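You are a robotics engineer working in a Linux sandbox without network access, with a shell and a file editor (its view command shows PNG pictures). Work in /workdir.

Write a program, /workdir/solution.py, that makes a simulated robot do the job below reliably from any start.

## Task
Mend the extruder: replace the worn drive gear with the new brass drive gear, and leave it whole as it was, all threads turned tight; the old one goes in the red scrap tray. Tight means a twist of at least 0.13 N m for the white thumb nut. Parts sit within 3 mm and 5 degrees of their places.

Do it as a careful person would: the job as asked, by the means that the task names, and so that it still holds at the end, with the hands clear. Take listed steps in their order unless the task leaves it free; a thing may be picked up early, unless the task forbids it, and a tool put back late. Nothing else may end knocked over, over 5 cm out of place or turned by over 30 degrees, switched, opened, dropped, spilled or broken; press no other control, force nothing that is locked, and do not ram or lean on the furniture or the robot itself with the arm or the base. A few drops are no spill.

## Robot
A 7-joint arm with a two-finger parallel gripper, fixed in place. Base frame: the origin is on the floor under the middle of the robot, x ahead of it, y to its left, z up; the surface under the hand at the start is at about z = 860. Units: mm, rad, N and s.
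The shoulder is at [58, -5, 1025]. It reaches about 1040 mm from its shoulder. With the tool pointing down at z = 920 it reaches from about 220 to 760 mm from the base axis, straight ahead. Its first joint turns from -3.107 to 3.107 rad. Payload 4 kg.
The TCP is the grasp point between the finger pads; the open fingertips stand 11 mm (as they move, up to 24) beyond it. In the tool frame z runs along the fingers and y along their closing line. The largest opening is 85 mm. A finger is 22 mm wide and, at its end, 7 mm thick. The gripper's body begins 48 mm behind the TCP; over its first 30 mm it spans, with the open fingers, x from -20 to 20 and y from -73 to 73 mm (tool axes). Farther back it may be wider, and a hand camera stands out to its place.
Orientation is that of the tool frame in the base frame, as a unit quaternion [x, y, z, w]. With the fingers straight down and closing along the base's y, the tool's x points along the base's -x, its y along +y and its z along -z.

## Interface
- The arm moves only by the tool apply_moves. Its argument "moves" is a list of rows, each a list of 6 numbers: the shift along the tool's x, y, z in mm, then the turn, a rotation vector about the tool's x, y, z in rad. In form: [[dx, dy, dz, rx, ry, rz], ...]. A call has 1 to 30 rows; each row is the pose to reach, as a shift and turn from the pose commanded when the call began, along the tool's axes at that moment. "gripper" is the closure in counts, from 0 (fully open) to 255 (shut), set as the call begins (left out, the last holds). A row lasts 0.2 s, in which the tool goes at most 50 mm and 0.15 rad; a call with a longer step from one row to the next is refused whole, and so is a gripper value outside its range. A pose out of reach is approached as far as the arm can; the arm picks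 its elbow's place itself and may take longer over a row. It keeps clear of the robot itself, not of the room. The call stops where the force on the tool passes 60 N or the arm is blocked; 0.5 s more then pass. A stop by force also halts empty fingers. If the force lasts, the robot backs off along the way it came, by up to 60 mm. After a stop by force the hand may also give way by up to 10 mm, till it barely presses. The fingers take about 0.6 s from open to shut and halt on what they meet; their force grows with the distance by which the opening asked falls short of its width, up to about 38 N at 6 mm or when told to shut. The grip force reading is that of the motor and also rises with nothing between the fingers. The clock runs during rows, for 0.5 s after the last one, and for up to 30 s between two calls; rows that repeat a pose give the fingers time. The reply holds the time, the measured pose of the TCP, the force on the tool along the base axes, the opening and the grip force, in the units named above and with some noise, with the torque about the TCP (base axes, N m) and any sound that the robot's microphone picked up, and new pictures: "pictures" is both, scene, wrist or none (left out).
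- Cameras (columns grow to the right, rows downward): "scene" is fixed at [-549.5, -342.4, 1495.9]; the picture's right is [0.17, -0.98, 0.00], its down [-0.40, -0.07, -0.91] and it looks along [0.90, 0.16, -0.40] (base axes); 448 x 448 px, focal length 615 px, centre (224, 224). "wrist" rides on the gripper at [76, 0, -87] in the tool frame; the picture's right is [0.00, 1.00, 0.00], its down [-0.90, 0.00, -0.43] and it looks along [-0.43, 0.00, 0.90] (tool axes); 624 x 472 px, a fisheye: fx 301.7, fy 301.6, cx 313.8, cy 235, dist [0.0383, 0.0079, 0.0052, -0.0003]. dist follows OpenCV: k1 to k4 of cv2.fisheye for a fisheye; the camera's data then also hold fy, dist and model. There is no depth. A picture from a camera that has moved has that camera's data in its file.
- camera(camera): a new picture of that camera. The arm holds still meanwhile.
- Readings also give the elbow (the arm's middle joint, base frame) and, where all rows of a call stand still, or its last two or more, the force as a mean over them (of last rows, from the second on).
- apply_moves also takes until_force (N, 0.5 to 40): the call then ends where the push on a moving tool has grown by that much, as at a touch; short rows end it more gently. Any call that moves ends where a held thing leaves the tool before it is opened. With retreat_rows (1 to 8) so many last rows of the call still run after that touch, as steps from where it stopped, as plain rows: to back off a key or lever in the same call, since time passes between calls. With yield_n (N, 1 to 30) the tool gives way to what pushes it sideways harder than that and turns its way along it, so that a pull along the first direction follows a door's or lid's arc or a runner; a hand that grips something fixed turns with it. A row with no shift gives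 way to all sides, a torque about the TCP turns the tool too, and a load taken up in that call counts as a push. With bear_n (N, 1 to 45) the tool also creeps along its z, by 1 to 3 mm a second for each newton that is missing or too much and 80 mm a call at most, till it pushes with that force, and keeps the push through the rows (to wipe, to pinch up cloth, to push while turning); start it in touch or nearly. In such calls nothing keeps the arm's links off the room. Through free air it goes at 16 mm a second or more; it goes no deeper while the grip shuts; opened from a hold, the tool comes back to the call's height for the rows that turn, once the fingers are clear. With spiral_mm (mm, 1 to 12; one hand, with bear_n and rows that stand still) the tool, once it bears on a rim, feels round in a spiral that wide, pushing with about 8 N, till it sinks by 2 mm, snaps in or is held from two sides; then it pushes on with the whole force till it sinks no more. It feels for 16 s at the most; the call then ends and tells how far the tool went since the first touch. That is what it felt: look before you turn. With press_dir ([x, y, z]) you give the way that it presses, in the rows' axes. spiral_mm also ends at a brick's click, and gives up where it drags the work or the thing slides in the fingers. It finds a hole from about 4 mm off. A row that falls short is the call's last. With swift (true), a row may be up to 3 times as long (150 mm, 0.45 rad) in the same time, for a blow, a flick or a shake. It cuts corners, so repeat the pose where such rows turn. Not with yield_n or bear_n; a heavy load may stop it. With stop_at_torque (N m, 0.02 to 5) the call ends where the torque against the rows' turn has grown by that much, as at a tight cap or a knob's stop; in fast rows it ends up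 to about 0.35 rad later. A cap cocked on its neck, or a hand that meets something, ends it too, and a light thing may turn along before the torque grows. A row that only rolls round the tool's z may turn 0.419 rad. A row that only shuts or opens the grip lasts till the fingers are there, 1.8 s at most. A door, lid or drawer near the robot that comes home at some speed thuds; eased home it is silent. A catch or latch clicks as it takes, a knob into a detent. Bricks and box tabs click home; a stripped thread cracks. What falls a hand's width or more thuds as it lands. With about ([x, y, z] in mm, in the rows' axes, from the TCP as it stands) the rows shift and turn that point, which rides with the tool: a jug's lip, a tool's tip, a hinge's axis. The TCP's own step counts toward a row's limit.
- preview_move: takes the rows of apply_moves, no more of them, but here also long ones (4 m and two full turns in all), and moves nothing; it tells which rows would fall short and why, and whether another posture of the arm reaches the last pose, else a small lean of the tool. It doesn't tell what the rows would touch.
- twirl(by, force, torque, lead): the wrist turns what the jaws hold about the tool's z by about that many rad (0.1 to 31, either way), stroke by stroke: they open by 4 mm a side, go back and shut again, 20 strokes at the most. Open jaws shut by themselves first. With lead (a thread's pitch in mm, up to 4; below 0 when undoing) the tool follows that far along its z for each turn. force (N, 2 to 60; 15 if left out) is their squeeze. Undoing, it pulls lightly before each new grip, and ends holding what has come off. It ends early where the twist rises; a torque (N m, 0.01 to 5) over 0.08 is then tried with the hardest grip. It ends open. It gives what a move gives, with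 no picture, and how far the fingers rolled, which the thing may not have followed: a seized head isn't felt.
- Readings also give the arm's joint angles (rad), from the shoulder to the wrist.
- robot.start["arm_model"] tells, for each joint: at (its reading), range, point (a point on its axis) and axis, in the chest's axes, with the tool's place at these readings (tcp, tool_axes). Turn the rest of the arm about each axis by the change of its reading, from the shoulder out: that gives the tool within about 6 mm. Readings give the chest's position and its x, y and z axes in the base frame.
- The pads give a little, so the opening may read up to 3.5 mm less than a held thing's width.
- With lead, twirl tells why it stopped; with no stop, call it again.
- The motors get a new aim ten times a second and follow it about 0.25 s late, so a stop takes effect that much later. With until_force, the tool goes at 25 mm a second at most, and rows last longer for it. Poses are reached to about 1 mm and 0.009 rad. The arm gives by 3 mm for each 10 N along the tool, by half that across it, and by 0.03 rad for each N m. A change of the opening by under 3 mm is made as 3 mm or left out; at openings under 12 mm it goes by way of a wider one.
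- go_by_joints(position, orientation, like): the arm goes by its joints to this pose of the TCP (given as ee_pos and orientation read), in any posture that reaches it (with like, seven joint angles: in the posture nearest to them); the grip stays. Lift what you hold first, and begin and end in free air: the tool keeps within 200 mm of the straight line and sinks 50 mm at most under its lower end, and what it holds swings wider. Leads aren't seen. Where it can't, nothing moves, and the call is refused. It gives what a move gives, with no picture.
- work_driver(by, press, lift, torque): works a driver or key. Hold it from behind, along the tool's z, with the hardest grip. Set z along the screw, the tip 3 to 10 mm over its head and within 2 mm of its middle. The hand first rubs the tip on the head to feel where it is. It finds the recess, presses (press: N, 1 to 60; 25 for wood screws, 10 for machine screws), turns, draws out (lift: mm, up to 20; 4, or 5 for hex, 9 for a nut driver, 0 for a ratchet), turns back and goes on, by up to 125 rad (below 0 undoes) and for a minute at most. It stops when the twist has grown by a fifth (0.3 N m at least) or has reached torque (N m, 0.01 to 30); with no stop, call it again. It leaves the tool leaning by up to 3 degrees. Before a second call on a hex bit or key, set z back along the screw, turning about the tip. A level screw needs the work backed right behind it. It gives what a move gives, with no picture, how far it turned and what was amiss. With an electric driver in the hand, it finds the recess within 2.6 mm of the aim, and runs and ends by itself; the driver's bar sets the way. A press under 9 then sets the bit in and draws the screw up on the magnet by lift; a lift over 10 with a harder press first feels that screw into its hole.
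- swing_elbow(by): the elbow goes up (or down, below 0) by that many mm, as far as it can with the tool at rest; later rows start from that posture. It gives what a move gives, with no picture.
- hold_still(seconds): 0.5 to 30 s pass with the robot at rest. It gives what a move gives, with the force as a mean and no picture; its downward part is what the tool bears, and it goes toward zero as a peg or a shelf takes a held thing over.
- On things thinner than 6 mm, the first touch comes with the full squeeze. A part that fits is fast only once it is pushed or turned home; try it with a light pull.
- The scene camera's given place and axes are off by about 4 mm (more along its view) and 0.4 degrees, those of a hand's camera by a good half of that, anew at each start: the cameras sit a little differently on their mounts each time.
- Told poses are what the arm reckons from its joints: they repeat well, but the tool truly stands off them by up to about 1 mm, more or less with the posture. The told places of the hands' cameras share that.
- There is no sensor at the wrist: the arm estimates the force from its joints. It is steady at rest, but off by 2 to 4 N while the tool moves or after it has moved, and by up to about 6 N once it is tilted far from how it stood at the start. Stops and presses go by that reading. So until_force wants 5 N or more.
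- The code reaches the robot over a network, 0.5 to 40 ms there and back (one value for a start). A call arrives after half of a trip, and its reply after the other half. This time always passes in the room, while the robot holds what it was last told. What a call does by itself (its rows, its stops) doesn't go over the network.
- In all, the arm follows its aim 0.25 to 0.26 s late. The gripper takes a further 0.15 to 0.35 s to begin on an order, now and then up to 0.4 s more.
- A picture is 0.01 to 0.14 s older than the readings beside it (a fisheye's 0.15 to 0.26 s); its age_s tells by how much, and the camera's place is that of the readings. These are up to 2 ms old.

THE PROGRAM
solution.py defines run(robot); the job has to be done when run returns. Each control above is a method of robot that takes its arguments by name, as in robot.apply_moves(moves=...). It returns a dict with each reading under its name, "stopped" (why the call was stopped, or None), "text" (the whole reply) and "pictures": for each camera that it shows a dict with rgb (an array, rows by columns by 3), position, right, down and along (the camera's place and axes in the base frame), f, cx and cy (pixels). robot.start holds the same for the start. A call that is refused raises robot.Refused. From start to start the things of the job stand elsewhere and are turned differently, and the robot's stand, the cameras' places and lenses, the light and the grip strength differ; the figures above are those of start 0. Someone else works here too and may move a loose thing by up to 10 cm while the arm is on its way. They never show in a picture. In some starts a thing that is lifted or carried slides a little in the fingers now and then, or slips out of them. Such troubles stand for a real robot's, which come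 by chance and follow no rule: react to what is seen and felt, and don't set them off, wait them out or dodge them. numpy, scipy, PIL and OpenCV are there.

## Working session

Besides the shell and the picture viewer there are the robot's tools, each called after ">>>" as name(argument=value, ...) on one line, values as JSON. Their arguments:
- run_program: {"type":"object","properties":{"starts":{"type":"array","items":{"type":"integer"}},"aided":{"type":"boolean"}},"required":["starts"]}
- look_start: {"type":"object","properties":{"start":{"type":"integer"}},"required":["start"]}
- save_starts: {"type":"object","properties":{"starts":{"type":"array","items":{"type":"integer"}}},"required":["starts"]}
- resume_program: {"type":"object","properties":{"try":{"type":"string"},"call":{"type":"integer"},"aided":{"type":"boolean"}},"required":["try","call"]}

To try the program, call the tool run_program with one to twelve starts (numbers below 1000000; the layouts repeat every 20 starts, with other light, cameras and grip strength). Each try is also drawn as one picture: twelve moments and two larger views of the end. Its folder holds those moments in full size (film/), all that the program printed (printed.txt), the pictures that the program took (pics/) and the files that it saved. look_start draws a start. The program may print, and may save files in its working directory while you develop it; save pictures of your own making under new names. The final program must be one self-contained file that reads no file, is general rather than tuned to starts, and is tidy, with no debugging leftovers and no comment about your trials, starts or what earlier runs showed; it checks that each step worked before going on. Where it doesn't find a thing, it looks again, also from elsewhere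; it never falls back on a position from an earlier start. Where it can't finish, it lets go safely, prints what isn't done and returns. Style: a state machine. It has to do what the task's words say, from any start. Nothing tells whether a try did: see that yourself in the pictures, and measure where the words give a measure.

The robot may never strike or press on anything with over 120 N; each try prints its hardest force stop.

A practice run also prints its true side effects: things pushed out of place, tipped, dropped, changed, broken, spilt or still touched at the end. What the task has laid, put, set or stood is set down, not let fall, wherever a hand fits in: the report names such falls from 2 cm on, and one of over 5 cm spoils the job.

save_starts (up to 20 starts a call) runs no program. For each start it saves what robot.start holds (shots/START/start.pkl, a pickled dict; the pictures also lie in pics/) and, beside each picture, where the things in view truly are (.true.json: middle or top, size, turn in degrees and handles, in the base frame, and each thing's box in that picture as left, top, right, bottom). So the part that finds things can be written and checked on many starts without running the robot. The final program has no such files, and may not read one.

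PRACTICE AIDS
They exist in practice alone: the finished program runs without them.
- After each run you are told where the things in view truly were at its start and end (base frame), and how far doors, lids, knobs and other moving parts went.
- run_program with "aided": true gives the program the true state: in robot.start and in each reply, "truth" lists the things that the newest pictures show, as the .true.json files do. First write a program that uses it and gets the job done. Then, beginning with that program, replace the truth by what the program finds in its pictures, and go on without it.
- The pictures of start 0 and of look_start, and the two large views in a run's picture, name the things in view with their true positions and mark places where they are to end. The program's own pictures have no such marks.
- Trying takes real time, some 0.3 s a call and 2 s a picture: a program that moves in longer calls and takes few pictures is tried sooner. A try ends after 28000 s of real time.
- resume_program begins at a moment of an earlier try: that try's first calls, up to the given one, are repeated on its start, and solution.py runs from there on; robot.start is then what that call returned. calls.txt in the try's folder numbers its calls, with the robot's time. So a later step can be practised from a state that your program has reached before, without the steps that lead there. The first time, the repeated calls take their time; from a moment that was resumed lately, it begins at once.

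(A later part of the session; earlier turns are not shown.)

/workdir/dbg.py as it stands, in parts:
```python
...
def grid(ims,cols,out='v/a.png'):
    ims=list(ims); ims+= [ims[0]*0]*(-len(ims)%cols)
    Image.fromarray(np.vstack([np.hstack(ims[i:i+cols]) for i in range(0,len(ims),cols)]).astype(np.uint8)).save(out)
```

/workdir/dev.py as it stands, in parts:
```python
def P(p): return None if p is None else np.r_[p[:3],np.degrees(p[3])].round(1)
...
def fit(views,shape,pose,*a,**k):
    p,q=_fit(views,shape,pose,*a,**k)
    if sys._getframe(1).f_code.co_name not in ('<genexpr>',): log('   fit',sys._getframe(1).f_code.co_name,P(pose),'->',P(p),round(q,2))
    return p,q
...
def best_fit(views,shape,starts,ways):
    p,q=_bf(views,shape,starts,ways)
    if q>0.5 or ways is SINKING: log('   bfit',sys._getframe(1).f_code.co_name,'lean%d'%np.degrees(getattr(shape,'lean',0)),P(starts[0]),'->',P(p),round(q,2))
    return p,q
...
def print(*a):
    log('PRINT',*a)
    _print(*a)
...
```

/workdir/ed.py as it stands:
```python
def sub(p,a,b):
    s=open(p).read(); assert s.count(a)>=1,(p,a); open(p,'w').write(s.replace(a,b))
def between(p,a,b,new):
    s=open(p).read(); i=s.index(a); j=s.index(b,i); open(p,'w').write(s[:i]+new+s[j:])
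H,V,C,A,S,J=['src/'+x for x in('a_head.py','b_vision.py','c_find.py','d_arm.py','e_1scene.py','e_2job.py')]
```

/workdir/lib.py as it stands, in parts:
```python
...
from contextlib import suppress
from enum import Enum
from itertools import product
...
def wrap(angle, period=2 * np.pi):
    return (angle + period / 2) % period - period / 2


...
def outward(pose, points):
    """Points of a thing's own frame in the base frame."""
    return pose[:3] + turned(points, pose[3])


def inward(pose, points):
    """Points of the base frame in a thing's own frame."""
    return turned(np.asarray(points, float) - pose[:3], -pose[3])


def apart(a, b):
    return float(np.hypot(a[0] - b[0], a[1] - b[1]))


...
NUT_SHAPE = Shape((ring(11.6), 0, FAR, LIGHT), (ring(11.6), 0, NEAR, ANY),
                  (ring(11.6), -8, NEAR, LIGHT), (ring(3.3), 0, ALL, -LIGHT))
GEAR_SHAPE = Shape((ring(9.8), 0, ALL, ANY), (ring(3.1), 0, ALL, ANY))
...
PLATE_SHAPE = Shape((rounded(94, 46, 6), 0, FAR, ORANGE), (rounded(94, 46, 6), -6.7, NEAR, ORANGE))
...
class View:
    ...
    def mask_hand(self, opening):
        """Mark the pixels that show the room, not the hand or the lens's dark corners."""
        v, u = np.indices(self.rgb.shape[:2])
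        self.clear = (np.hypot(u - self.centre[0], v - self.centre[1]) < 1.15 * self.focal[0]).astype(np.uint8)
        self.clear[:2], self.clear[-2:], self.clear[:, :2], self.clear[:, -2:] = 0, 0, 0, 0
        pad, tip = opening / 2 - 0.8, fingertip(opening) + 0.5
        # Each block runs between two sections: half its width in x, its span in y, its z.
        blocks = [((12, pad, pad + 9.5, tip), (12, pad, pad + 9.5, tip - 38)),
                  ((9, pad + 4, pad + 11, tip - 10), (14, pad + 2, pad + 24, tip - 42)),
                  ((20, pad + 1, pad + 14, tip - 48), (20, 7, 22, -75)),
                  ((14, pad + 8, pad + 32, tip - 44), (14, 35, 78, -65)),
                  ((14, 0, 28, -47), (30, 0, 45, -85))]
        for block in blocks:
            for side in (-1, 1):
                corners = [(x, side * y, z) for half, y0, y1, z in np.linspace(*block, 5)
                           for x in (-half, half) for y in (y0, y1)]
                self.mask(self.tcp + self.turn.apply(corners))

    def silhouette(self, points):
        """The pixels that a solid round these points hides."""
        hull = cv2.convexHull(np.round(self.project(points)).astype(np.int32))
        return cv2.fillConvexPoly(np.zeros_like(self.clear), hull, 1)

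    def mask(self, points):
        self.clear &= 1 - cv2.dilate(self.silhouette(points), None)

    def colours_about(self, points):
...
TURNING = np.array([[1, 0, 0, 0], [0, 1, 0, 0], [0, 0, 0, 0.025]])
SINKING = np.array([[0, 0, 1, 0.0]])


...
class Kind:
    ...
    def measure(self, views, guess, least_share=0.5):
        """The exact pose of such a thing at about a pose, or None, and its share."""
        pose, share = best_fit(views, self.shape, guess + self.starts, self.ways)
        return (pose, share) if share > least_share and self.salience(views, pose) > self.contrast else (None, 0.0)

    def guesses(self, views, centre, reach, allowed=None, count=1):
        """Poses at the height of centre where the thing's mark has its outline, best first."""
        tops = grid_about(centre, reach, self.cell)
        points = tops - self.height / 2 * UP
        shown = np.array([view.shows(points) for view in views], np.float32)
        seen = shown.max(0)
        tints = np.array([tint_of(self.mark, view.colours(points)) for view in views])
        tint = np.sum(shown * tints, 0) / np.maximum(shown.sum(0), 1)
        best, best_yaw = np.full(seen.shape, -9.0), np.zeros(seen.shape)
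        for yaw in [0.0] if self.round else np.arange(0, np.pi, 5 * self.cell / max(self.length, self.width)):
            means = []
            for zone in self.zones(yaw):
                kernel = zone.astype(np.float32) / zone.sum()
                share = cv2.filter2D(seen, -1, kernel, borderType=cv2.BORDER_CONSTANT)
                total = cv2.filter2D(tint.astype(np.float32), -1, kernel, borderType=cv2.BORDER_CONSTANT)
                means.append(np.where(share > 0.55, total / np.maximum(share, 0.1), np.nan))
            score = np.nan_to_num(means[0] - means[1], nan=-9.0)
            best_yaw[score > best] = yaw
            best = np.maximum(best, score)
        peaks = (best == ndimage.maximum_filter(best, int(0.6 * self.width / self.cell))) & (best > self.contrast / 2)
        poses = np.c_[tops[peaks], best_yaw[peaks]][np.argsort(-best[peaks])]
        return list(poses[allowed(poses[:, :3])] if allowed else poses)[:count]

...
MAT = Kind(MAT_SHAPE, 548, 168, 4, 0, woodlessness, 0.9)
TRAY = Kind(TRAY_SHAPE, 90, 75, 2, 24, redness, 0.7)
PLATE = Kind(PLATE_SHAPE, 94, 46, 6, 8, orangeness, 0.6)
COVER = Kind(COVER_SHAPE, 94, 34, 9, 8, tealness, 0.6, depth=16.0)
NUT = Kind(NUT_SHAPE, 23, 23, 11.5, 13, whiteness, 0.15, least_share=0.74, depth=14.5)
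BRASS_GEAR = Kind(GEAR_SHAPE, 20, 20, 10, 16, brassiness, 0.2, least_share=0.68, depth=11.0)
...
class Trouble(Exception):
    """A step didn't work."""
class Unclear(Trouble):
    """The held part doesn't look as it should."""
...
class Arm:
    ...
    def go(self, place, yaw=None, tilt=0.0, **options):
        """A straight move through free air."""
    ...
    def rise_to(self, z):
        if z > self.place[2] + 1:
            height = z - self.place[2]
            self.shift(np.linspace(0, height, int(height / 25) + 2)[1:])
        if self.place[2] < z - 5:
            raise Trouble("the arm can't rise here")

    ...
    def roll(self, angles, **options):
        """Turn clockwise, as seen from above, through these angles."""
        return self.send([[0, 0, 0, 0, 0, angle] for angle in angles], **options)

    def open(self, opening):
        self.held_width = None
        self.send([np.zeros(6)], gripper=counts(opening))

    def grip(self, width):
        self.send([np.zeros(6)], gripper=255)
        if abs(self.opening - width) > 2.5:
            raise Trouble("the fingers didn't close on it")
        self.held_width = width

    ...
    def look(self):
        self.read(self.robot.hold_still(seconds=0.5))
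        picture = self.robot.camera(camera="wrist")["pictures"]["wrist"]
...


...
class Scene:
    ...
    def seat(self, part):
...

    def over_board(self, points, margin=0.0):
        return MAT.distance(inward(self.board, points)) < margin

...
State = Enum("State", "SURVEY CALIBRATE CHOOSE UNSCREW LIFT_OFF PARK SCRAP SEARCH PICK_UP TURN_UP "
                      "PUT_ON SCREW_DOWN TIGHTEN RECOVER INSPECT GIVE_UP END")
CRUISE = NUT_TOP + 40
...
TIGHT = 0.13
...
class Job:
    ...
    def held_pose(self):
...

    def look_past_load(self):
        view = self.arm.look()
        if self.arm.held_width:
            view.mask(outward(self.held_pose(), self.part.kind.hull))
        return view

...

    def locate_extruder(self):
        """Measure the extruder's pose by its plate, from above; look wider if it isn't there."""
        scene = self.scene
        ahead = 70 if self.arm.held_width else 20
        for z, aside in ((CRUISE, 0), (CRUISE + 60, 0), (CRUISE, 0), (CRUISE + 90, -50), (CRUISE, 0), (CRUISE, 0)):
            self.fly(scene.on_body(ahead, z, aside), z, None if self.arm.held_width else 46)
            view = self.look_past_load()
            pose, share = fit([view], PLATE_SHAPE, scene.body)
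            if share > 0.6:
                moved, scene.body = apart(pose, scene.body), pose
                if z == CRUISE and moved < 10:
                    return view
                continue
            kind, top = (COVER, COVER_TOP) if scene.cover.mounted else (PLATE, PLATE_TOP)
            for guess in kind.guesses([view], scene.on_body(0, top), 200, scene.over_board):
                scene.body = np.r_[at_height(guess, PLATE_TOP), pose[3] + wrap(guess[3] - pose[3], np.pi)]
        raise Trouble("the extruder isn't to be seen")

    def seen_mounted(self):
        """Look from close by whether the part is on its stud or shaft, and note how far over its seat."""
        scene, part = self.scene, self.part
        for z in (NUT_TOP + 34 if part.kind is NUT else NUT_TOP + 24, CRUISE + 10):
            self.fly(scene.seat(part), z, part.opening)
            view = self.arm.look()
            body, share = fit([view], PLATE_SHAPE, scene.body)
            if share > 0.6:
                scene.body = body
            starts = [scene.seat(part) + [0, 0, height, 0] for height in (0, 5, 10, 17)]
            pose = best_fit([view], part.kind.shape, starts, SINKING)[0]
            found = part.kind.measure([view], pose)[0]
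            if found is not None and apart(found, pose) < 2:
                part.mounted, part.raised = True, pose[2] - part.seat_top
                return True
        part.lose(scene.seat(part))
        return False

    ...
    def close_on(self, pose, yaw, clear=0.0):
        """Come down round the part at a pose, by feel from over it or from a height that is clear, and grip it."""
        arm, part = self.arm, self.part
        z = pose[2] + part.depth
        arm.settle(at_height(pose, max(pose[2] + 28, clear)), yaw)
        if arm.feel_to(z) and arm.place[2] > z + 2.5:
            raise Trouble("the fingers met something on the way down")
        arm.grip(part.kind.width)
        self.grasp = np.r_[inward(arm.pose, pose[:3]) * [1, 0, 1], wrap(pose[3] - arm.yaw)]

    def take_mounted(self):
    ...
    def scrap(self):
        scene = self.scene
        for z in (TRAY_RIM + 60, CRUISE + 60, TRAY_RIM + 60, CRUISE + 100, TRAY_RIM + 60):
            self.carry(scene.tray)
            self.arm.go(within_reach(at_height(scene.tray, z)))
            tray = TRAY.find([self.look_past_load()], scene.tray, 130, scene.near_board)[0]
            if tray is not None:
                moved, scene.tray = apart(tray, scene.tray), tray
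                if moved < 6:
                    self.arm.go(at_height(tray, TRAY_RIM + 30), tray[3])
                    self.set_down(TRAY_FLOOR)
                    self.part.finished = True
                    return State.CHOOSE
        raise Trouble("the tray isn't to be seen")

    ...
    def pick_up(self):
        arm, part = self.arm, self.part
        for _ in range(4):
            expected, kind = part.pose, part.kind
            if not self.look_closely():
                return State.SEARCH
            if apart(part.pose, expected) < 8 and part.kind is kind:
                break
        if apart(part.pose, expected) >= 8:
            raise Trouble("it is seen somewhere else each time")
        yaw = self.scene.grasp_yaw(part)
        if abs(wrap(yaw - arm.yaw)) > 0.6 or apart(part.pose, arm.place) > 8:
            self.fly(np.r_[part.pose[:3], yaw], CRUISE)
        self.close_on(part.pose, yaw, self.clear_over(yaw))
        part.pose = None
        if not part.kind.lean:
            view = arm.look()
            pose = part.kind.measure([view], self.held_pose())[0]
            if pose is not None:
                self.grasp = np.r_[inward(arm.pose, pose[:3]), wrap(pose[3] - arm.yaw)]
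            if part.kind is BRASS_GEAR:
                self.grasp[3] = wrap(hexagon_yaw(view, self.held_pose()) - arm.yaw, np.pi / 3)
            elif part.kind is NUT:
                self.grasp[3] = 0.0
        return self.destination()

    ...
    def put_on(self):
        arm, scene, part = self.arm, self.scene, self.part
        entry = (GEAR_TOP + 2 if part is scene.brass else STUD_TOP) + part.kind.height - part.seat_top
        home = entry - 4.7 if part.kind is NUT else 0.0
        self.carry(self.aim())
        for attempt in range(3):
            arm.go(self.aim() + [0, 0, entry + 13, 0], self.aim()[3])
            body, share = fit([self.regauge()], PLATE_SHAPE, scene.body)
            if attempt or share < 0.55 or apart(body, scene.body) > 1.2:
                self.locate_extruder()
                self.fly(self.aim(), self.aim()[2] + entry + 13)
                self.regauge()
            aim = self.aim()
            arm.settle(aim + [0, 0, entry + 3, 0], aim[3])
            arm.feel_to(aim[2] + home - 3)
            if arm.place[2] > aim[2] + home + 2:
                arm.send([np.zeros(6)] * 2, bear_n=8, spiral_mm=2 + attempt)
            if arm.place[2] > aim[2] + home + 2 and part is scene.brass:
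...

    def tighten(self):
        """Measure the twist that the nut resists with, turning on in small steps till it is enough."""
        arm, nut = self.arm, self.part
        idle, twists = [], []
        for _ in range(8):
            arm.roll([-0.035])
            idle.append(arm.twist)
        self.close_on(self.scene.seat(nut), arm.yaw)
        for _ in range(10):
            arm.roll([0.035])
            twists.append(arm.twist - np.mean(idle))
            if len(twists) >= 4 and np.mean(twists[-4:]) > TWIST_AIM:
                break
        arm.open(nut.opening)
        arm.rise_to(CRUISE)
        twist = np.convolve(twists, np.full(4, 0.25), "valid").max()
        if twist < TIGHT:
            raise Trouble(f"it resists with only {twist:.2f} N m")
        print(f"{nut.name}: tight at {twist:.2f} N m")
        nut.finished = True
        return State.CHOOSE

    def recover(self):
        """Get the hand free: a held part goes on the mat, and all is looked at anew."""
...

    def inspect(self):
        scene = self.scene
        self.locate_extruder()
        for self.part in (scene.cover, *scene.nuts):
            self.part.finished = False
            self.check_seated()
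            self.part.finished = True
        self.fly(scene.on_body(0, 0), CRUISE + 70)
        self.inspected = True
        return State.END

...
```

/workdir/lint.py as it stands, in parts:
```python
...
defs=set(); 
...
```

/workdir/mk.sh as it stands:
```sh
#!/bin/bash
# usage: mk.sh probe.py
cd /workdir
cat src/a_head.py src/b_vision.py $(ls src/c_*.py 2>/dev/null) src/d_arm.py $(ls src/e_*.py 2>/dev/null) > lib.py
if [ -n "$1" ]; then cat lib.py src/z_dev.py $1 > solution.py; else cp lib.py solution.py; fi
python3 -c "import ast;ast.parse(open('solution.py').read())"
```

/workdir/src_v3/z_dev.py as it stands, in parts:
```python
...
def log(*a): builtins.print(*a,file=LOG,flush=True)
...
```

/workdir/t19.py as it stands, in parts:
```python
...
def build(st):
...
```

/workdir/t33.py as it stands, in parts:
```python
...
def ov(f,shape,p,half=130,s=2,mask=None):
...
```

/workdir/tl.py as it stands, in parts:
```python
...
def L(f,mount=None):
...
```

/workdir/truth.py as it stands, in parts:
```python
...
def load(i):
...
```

View /workdir/v/a.png

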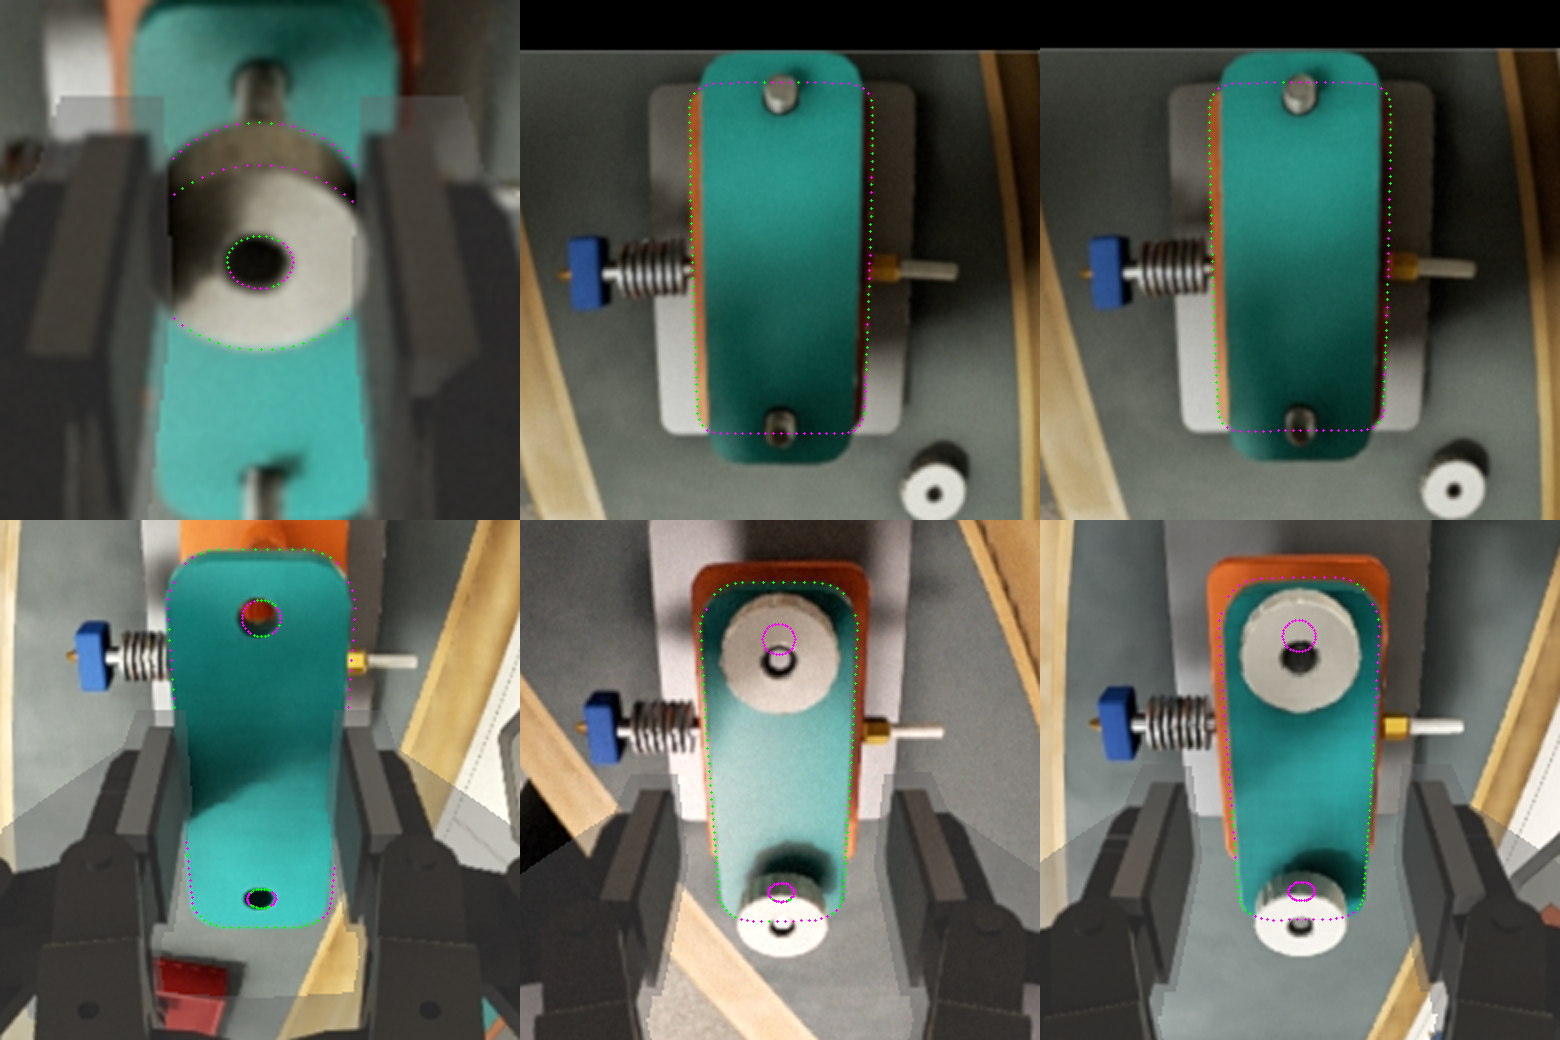

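```bash
cd /workdir && cat > e8.py <<'E'
from ed import *
sub(H,'from enum import Enum','from copy import copy\nfrom enum import Enum')
sub(V,'''                self.mask(self.tcp + self.turn.apply(corners))
''','''                self.clear = self.without(self.tcp + self.turn.apply(corners)).clear
''')
sub(V,'''    def mask(self, points):
        self.clear &= 1 - cv2.dilate(self.silhouette(points), None)
''','''    def without(self, points):
        """This view, less what a solid round these points hides."""
        view = copy(self)
        view.clear = self.clear & (1 - cv2.dilate(self.silhouette(points), None))
        return view
''')
sub(V,'''SINKING = np.array([[0, 0, 1, 0.0]])
''','')
sub(C,'''    def guesses(self''','''    def gauge(self, view, pose, heights):
        """The pose of such a thing that is about one of these heights over a pose, and its share."""
        ways = np.vstack([[0, 0, 1, 0], [*view.axes[0, :2], 0, 0], self.ways[2:]])
        return best_fit([view], self.shape, pose + np.outer(heights, [0, 0, 1, 0]), ways)

    def guesses(self''')
sub(C,'redness, 0.7)','redness, 0.5)')
sub(C,'orangeness, 0.6)','orangeness, 0.5)')
sub(C,'tealness, 0.6,','tealness, 0.35,')
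sub(S,'''    def over_board(self''','''    def measure_body(self, view):
        """The extruder's pose by the edges of its plate, and their share."""
        if self.cover.mounted:
            view = view.without(outward(self.seat(self.cover), COVER.hull))
        return fit([view], PLATE_SHAPE, self.body)

    def over_board(self''')
between(J,'    def look_past_load(self):','    def locate_extruder(self):','''    def note_grasp(self, pose):
        self.grasp = np.r_[inward(self.arm.pose, pose[:3]), wrap(pose[3] - self.arm.yaw)]

    def past_load(self, view):
        return view.without(outward(self.held_pose(), self.part.kind.hull)) if self.arm.held_width else view

    def regauge(self):
        """See how far the held part has slid down in the fingers; gives the view, with the part left out."""
        view = self.arm.look()
        pose, share = self.part.kind.gauge(view, self.held_pose(), (0, -4, -8))
        if share < 0.45 or apart(pose, self.held_pose()) > 2:
            raise Unclear("it has shifted in the fingers")
        self.note_grasp(pose)
        return self.past_load(view)

''')
sub(J,'ahead = 70 if self.arm.held_width else 20','ahead = 70 if self.arm.held_width and self.part is scene.cover else 20')
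sub(J,'''            view = self.look_past_load()
            pose, share = fit([view], PLATE_SHAPE, scene.body)
''','''            view = self.past_load(self.arm.look())
            pose, share = scene.measure_body(view)
''')
sub(J,'[self.look_past_load()]','[self.past_load(self.arm.look())]')
between(J,'            body, share = fit([view], PLATE_SHAPE, scene.body)\n            if share > 0.6:\n                scene.body = body','                part.mounted, part.raised = True','''            body, share = scene.measure_body(view)
            if share > 0.6:
                scene.body = body
            pose = part.kind.gauge(view, scene.seat(part), (0, 5, 10, 17))[0]
            found = part.kind.measure([view], pose)[0]
            if found is not None and apart(found, scene.seat(part)) < 2.5:
''')
sub(J,'''        self.grasp = np.r_[inward(arm.pose, pose[:3]) * [1, 0, 1], wrap(pose[3] - arm.yaw)]
''','''        self.note_grasp(pose)
        self.grasp[1] = 0.0
''')
sub(J,'''                self.grasp = np.r_[inward(arm.pose, pose[:3]), wrap(pose[3] - arm.yaw)]
''','''                self.note_grasp(pose)
''')
sub(J,'''            body, share = fit([self.regauge()], PLATE_SHAPE, scene.body)
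            if attempt or share < 0.55 or apart(body, scene.body) > 1.2:
''','''            body, share = scene.measure_body(self.regauge())
            if attempt or share < 0.55 or apart(outward(body, [part.seat_x, 0, 0]), scene.seat(part)) > 1.2:
''')
between(J,'    def tighten(self):','        nut.finished = True\n        return State.CHOOSE\n\n    def recover','''    def tighten(self):
        """Turn on in small steps, and measure the twist by how much it falls as the fingers let go."""
        arm, nut = self.arm, self.part
        self.close_on(self.scene.seat(nut), arm.yaw)
        twists = []
        for _ in range(5):
            readings = []
            for _ in range(6):
                arm.roll([0.035])
                readings.append(arm.twist)
            arm.open(nut.opening)
            twists.append(np.mean(readings[2:]) - arm.twist)
            if len(twists) > 1 and np.mean(twists[-3:]) > TIGHT + 0.04:
                break
            arm.grip(nut.kind.width)
        arm.open(nut.opening)
        arm.rise_to(CRUISE)
        twist = np.mean(twists[-3:])
        if twist < TIGHT:
            raise Trouble(f"it resists with only {twist:.2f} N m")
        print(f"{nut.name}: tight at {twist:.2f} N m")
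''')
sub(J,'for self.part in (scene.cover, *scene.nuts):','for self.part in scene.nuts:')
sub(J,'''    def inspect(self):
''','''    def inspect(self):
        """With both nuts down at their seats, the cover and the gear are home under them."""
''')
E
python3 e8.py && sed -i "s/if q>0.5 or ways is SINKING/if q>0.5 or sys._getframe(1).f_code.co_name=='gauge'/" dev.py && ./mk.sh && python3 lint.py && cat > t34.py <<'E'
# replay the plate fits and gauges of logged runs with the present code
from t19 import *
import re
from collections import defaultdict
arr=lambda s:(lambda a:np.r_[a[:3],np.radians(a[3])])(np.array(s.split(),float))
def work(d):
    out=[]; pic=None; state=None
    states=sorted((int(f.split('_')[-1][:-4]),f) for f in glob.glob(d+'/state_*'))
    for l in open(d+'/log.txt'):
        m=re.match(r'#(\d+) picture',l)
        if m: pic=int(m.group(1)); continue
        m=re.match(r'STATE (\w+) (.*?) ?t \d',l)
        if m: state,pn=m.groups(); continue
        m=re.match(r'\s+b?fit (locate_extruder|seen_mounted|put_on|regauge) (lean0 )?\[(.*?)\] -> \[(.*?)\] (\S+)',l)
        if not m: continue
        who,b,p0,p1,q=m.groups(); p0,p1,q=arr(p0),arr(p1),float(q)
        st=pickle.load(open([g for k,g in states if k<pic][-1],'rb')); sc,part=build(st); f=d+'/%03d.pkl'%pic; v=L(f)
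        if state=='INSPECT' and b: continue
        if b:
            p,s=part.kind.gauge(v,p0,(0,-4,-8) if who=='regauge' else (0,5,10,17))
            out.append(((who+' gauge',pn.split()[-1]),f,q,s,apart(p,p0),p[2]-p1[2],p[2]-p0[2]))
        else:
            if state=='PUT_ON' and who=='seen_mounted': part.mounted=True
            if abs(v.tcp[2]-1002)>20 and who=='locate_extruder': continue
            held=state=='PUT_ON' and who!='seen_mounted'
            if held: v=v.without(outward(np.r_[v.tcp-[0,0,part.depth],p0[3]],part.kind.hull))
            sc.body=p0; p,s=sc.measure_body(v)
            sx=part.seat_x
            out.append(((who,'closed' if sc.cover.mounted else 'open','held' if held else ''),f,q,s,apart(outward(p,[sx,0,0]),outward(p0,[sx,0,0])),apart(p,p1),np.degrees(p[3]-p1[3])))
    return out
if __name__=='__main__':
    with Pool(2) as p: R=sum(p.map(work,sys.argv[1:],1),[])
    G=defaultdict(list)
    for r in R: G[r[0]].append(r)
    q=lambda x:np.nanpercentile(x,[0,10,50,90,100]).round(2)
    for k in sorted(G): print(k,len(G[k]),'old',q([r[2] for r in G[k]]),'new',q([r[3] for r in G[k]]),'\n      ',*[q([r[i] for r in G[k]]) for i in (4,5,6)],min(G[k],key=lambda r:r[3])[1][5:])
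E
time OMP_NUM_THREADS=1 python3 t34.py runs/021_start*
```

```text
undefined set()
unused {'_', 'unscrew', 'inspect', 'lift_off', 'recover', 'search', 'put_on', 'give_up', 'choose', 'screw_down', 'scrap', 'survey', 'turn_up', 'pick_up', 'tighten', 'calibrate'}
own attrs undefined set()
long [] 1401multiprocessing.pool.RemoteTraceback: 
"""
Traceback (most recent call last):
  File "/workdir/t34.py", line 17, in work
    st=pickle.load(open([g for k,g in states if k<pic][-1],'rb')); sc,part=build(st); f=d+'/%03d.pkl'%pic; v=L(f)
                                                                           ~~~~~^^^^
  File "/workdir/t19.py", line 19, in build
    return sc,sc.parts[st['part']]
              ~~~~~~~~^^^^^^^^^^^^
TypeError: list indices must be integers or slices, not NoneType
"""

The above exception was the direct cause of the following exception:

Traceback (most recent call last):
  File "/workdir/t34.py", line 32, in <module>
    with Pool(2) as p: R=sum(p.map(work,sys.argv[1:],1),[])
                             ~~~~~^^^^^^^^^^^^^^^^^^^^^
TypeError: list indices must be integers or slices, not NoneType

real	0m8.371s
user	0m14.397s
sys	0m0.669s
```

```bash
cd /workdir && sed -i "s/return sc,sc.parts\[st\['part'\]\]/return sc,sc.parts[st['part'] or 0]/" t19.py && time OMP_NUM_THREADS=1 python3 t34.py runs/021_start*
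```

```text
('locate_extruder', 'closed', '') 60 old [0.68 0.72 0.81 0.83 0.85] new [0.82 0.89 0.96 0.98 1.  ] 
       [0.06 0.16 0.67 1.34 2.06] [0.02 0.03 0.23 0.73 1.06] [-0.12 -0.04 -0.01  0.04  0.08] 021_start61/061.pkl
('locate_extruder', 'closed', 'held') 15 old [0.55 0.55 0.57 0.59 0.61] new [0.77 0.79 0.82 0.94 0.96] 
       [0.31 0.36 0.86 1.59 1.72] [0.05 0.18 1.23 2.34 2.59] [-0.22 -0.05  0.02  0.07  0.09] 021_start61/327.pkl
('locate_extruder', 'open', '') 11 old [0.92 0.93 0.95 0.95 0.95] new [0.92 0.94 0.95 0.95 0.96] 
       [0.06 0.15 0.28 0.65 1.14] [0.01 0.02 0.03 0.06 0.06] [-0.04 -0.03 -0.    0.03  0.04] 021_start63/107.pkl
('locate_extruder', 'open', 'held') 2 old [0.93 0.94 0.96 0.98 0.99] new [0.94 0.95 0.96 0.98 0.98] 
       [0.39 0.4  0.44 0.47 0.48] [0.02 0.02 0.02 0.02 0.02] [-0.05 -0.05 -0.02  0.01  0.01] 021_start61/179.pkl
('put_on', 'closed', 'held') 23 old [0.65 0.67 0.72 0.75 0.77] new [0.86 0.93 0.98 1.   1.  ] 
       [0.04 0.12 0.25 0.81 1.36] [0.   0.03 0.07 0.15 0.4 ] [-0.06 -0.03  0.01  0.11  0.55] 021_start61/428.pkl
('put_on', 'open', 'held') 21 old [0.   0.92 0.95 1.   1.  ] new [0.82 0.92 0.97 1.   1.  ] 
       [0.09 0.1  0.3  0.61 0.99] [0.01 0.02 0.05 0.07 0.09] [-0.05 -0.02  0.02  0.08  0.23] 021_start61/152.pkl
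('regauge gauge', 'cover') 14 old [0.43 0.53 0.78 0.96 0.96] new [0.74 0.82 0.94 0.98 0.99] 
       [0.01 0.06 0.16 0.55 0.65] [-0.11 -0.11  0.    0.08  0.11] [-3.77 -2.92 -0.11  0.51  0.59] 021_start55/178.pkl
('regauge gauge', 'gear') 11 old [0.46 0.78 0.84 0.88 1.  ] new [0.44 0.79 0.88 0.96 1.  ] 
       [0.   0.02 0.1  0.28 0.31] [-0.09 -0.07  0.04  0.06  0.08] [-4.96 -0.45  0.16  0.44  0.44] 021_start61/126.pkl
('regauge gauge', 'nut') 25 old [0.44 0.51 0.62 0.75 0.78] new [0.53 0.57 0.66 0.78 0.88] 
       [0.   0.09 0.23 0.48 0.68] [-0.2  -0.14  0.01  0.11  0.28] [-0.51 -0.26  0.22  1.15  1.34] 021_start61/355.pkl
('seen_mounted', 'closed', '') 78 old [0.64 0.7  0.77 0.83 0.84] new [0.75 0.88 0.97 0.99 1.  ] 
       [0.02 0.06 0.27 0.65 1.55] [0.01 0.03 0.05 0.13 0.42] [-0.2  -0.05  0.    0.1   0.25] 021_start61/476.pkl
('seen_mounted', 'open', '') 49 old [0.79 0.8  0.83 0.93 0.98] new [0.79 0.8  0.83 0.94 0.98] 
       [0.01 0.09 0.22 0.46 0.64] [0.01 0.01 0.04 0.05 0.06] [-0.05 -0.04  0.01  0.04  0.05] 021_start61/158.pkl
('seen_mounted gauge', 'cover') 48 old [0.29 0.31 0.36 0.65 0.89] new [0.46 0.47 0.55 0.82 0.89] 
       [0.03 0.11 0.43 0.53 0.63] [-4.13 -3.19 -2.1   0.03  0.12] [-0.93 -0.76 -0.13  0.27  0.74] 021_start60/353.pkl
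('seen_mounted gauge', 'gear') 11 old [0.54 0.55 0.64 0.78 0.82] new [0.56 0.61 0.72 0.81 0.82] 
       [0.1  0.11 0.31 0.71 0.72] [-1.99 -0.64 -0.06  0.08  0.98] [-0.79 -0.72 -0.24  0.28  0.36] 021_start62/131.pkl
('seen_mounted gauge', 'nut') 40 old [0.7  0.84 0.92 0.95 0.99] new [0.7  0.84 0.93 0.96 0.99] 
       [0.   0.01 0.07 0.19 0.21] [-0.1  -0.08  0.    0.08  0.1 ] [-0.93 -0.51 -0.23  0.05  0.29] 021_start56/212.pkl
real	0m11.726s
user	0m20.649s
sys	0m0.789s
```

```bash
cd /workdir && awk '/STATE PUT_ON brass/{f=1} f{print; n++} n>28{exit}' runs/021_start61/log.txt | cut -c1-200; cat > t35.py <<'E'
from t33 import *
v=L('runs/021_start61/126.pkl')
p=np.r_[v.tcp-[0,0,11],0]
q,s=BRASS_GEAR.gauge(v,p,(0,-4,-8)); print(P(q),s,v.tcp)
ims=[ov('021_start61/126',GEAR_SHAPE,P(q),65,4)]
for f in ('355',):
    v=L('runs/021_start61/%s.pkl'%f); q,s=NUT.gauge(v,np.r_[v.tcp-[0,0,14],0],(0,-4)); ims.append(ov('021_start61/'+f,NUT_SHAPE,np.r_[q[:3],0],65,4))
grid(ims,2)
E
python3 t35.py
```

```text
STATE PUT_ON brass gear t 607.3 call 145 grasp [  1.1  -0.7 -11.7  -2.3] pose None body [ 464.9 -272.9  923.   214.8]
#146 mv {n:2,end:[-0.21,-0.26,-37.3,0.0,0.0,0.0]} | t 608.4 p [375.1, -314.5, 934.9] ypr [-132.9   -0.2   -0.3] F [1.2, -1.7, -1.1] Tz -0.06 w 19.5 34.5 q37 -0.747 1.227 
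#147 mv {n:1,end:[7.37,3.23,0.85,-0.01,0.0,0.01]} | t 609.2 p [383.1, -311.8, 933.0] ypr [-133.4    0.4   -0.1] F [0.8, -1.9, -0.8] Tz 0.06 w 19.5 34.8 q37 -0.745 1.213 
#148 mv {n:3,end:[0.49,-0.09,-69.0,0.0,0.0,0.0]} | t 610.3 p [382.1, -310.9, 1002.3] ypr [-133.3    0.4    0.2] F [1.2, -1.3, -0.7] Tz 0.06 w 19.5 34.2 q37 -0.777 1.276 
#149 mv {n:3,end:[95.26,37.09,1.12,0.0,-0.01,0.17]} | t 611.4 p [475.8, -268.0, 1001.4] ypr [-143.    -0.2   -0.2] F [2.1, -0.7, -1.0] Tz 0.12 w 19.5 34.6 q37 -0.714 0.913 
#150 mv {n:1,end:[-0.45,-1.5,19.71,-0.0,0.0,-0.0]} | t 612.3 p [473.6, -266.7, 981.9] ypr [-143.     0.1    0.3] F [0.6, -3.3, 0.1] Tz 0.14 w 19.5 34.7 q37 -0.709 0.904 
#151 hold  | t 613.3 p [473.5, -266.8, 981.9] ypr [-143.     0.1    0.3] F [0.55, -3.24, 0.24] Tz 0.14 w 19.5 34.9 q37 -0.709 0.906 
#152 picture
   bfit regauge lean0 [ 472.2 -266.9  970.2 -145.3] -> [ 472.2 -266.9  969.7 -145.3] 0.85
   fit put_on [ 464.9 -272.9  923.   214.8] -> [ 464.9 -273.   923.   215.4] 0.84
#153 mv {n:1,end:[0.58,0.73,9.67,0.01,-0.0,-0.0]} | t 614.2 p [474.6, -267.3, 971.5] ypr [-143.    -0.1   -0.1] F [0.4, -2.0, -0.8] Tz 0.04 w 19.5 34.6 q37 -0.7 0.899 
#154 mv {until_force:6.0,n:13,end:[0.03,0.06,23.26,0.0,0.0,0.0]} | t 617.7 p [473.9, -267.2, 950.9] ypr [-143.    -0.1   -0.1] F [1.0, -0.3, 0.7] Tz -0.02 w 19.5 34.5 q37 -0.688 0.887 stopped in row 1
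#155 mv {gripper:155,n:1,end:[0.0,0.0,0.0,0.0,0.0,0.0]} | t 618.8 p [474.7, -267.4, 950.8] ypr [-143.    -0.1   -0.1] F [0.82, -0.44, 0.74] Tz 0.01 w 33.6 0.1 q37 -0.686 0.887 
#156 mv {n:2,end:[-1.18,-1.18,-35.2,-0.0,0.0,0.04]} | t 619.7 p [473.0, -266.8, 985.8] ypr [-145.1    0.    -0.1] F [0.6, -1.6, -0.2] Tz 0.09 w 33.6 0.1 q37 -0.688 0.881 
#157 hold  | t 620.8 p [473.0, -266.7, 985.9] ypr [-145.1   -0.1   -0. ] F [0.39, -1.55, -0.22] Tz 0.08 w 33.6 0.0 q37 -0.688 0.881 
#158 picture
   fit seen_mounted [ 464.9 -272.9  923.   214.8] -> [ 464.9 -273.   923.   214.9] 0.79
   bfit seen_mounted lean0 [ 473.  -267.3  939.   214.9] -> [ 473.  -267.3  938.9  214.9] 0.72
   bfit measure lean0 [ 473.  -267.3  938.9  214.9] -> [ 473.2 -267.5  938.9  214.9] 0.72
   height brass gear -0.1170864948092003
STATE CHOOSE brass gear t 620.8 call 158 grasp [  1.1  -0.7 -12.2  -2.3] pose None body [ 464.9 -273.   923.   214.9]
STATE PICK_UP cover t 620.8 call 158 grasp [  1.1  -0.7 -12.2  -2.3] pose [ 485.3 -158.3  877.  -134.7] body [ 464.9 -273.   923.   214.9]
#159 mv {n:1,end:[-0.03,-0.01,-16.1,0.0,0.0,0.0]} | t 621.8 p [472.9, -267.3, 1002.4] ypr [-145.1    0.    -0.1] F [-0.4, -1.9, -1.5] Tz 0.12 w 33.6 0.1 q37 -0.691 0.894 
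#160 mv {gripper:114,n:4,end:[72.57,-82.29,0.6,-0.0,-0.0,-0.18]} | t 623.1 p [485.2, -158.0, 1001.1] ypr [-135.    -0.4    0.4] F [1.5, -0.5, -0.1] Tz 0.02 w 47.7 0.0 q37 -0.745 0.833 
#161 mv {n:3,end:[0.57,-0.43,92.1,0.01,0.01,-0.0]} | t 624.2 p [485.3, -157.2, 909.1] ypr [-134.5    0.2   -0.5] F [1.2, -1.3, -1.7] Tz 0.17 w 47.7 0.1 q37 -0.714 0.766 
#162 hold  | t 625.2 p [485.3, -157.2, 909.1] ypr [-134.5    0.3   -0.4] F [1.48, -1.29, -1.71] Tz 0.16 w 47.7 0.0 q37 -0.714 0.766 
#163 picture
   bfit measure lean0 [ 485.3 -158.3  877.  -134.7] -> [ 485.3 -158.4  877.  -134.6] 0.83
   bfit measure lean0 [ 483.6 -160.   877.    46.6] -> [ 485.3 -158.4  877.    45.4] 0.82
[ 326.9 -407.9  889.1    0. ] 0.4393939393939394 [ 326.8 -407.8  904.9]
021_start61/126 0.42 0.69 [ 326.8 -407.8  904.9] [('extruder cover', [486.0, -158.0, 873.0], 0)]
021_start61/355 0.59 0.72 [ 493.8 -252.1 1000.1] [('extruder cover', [465.0, -273.0, 945.0], 0)]
```

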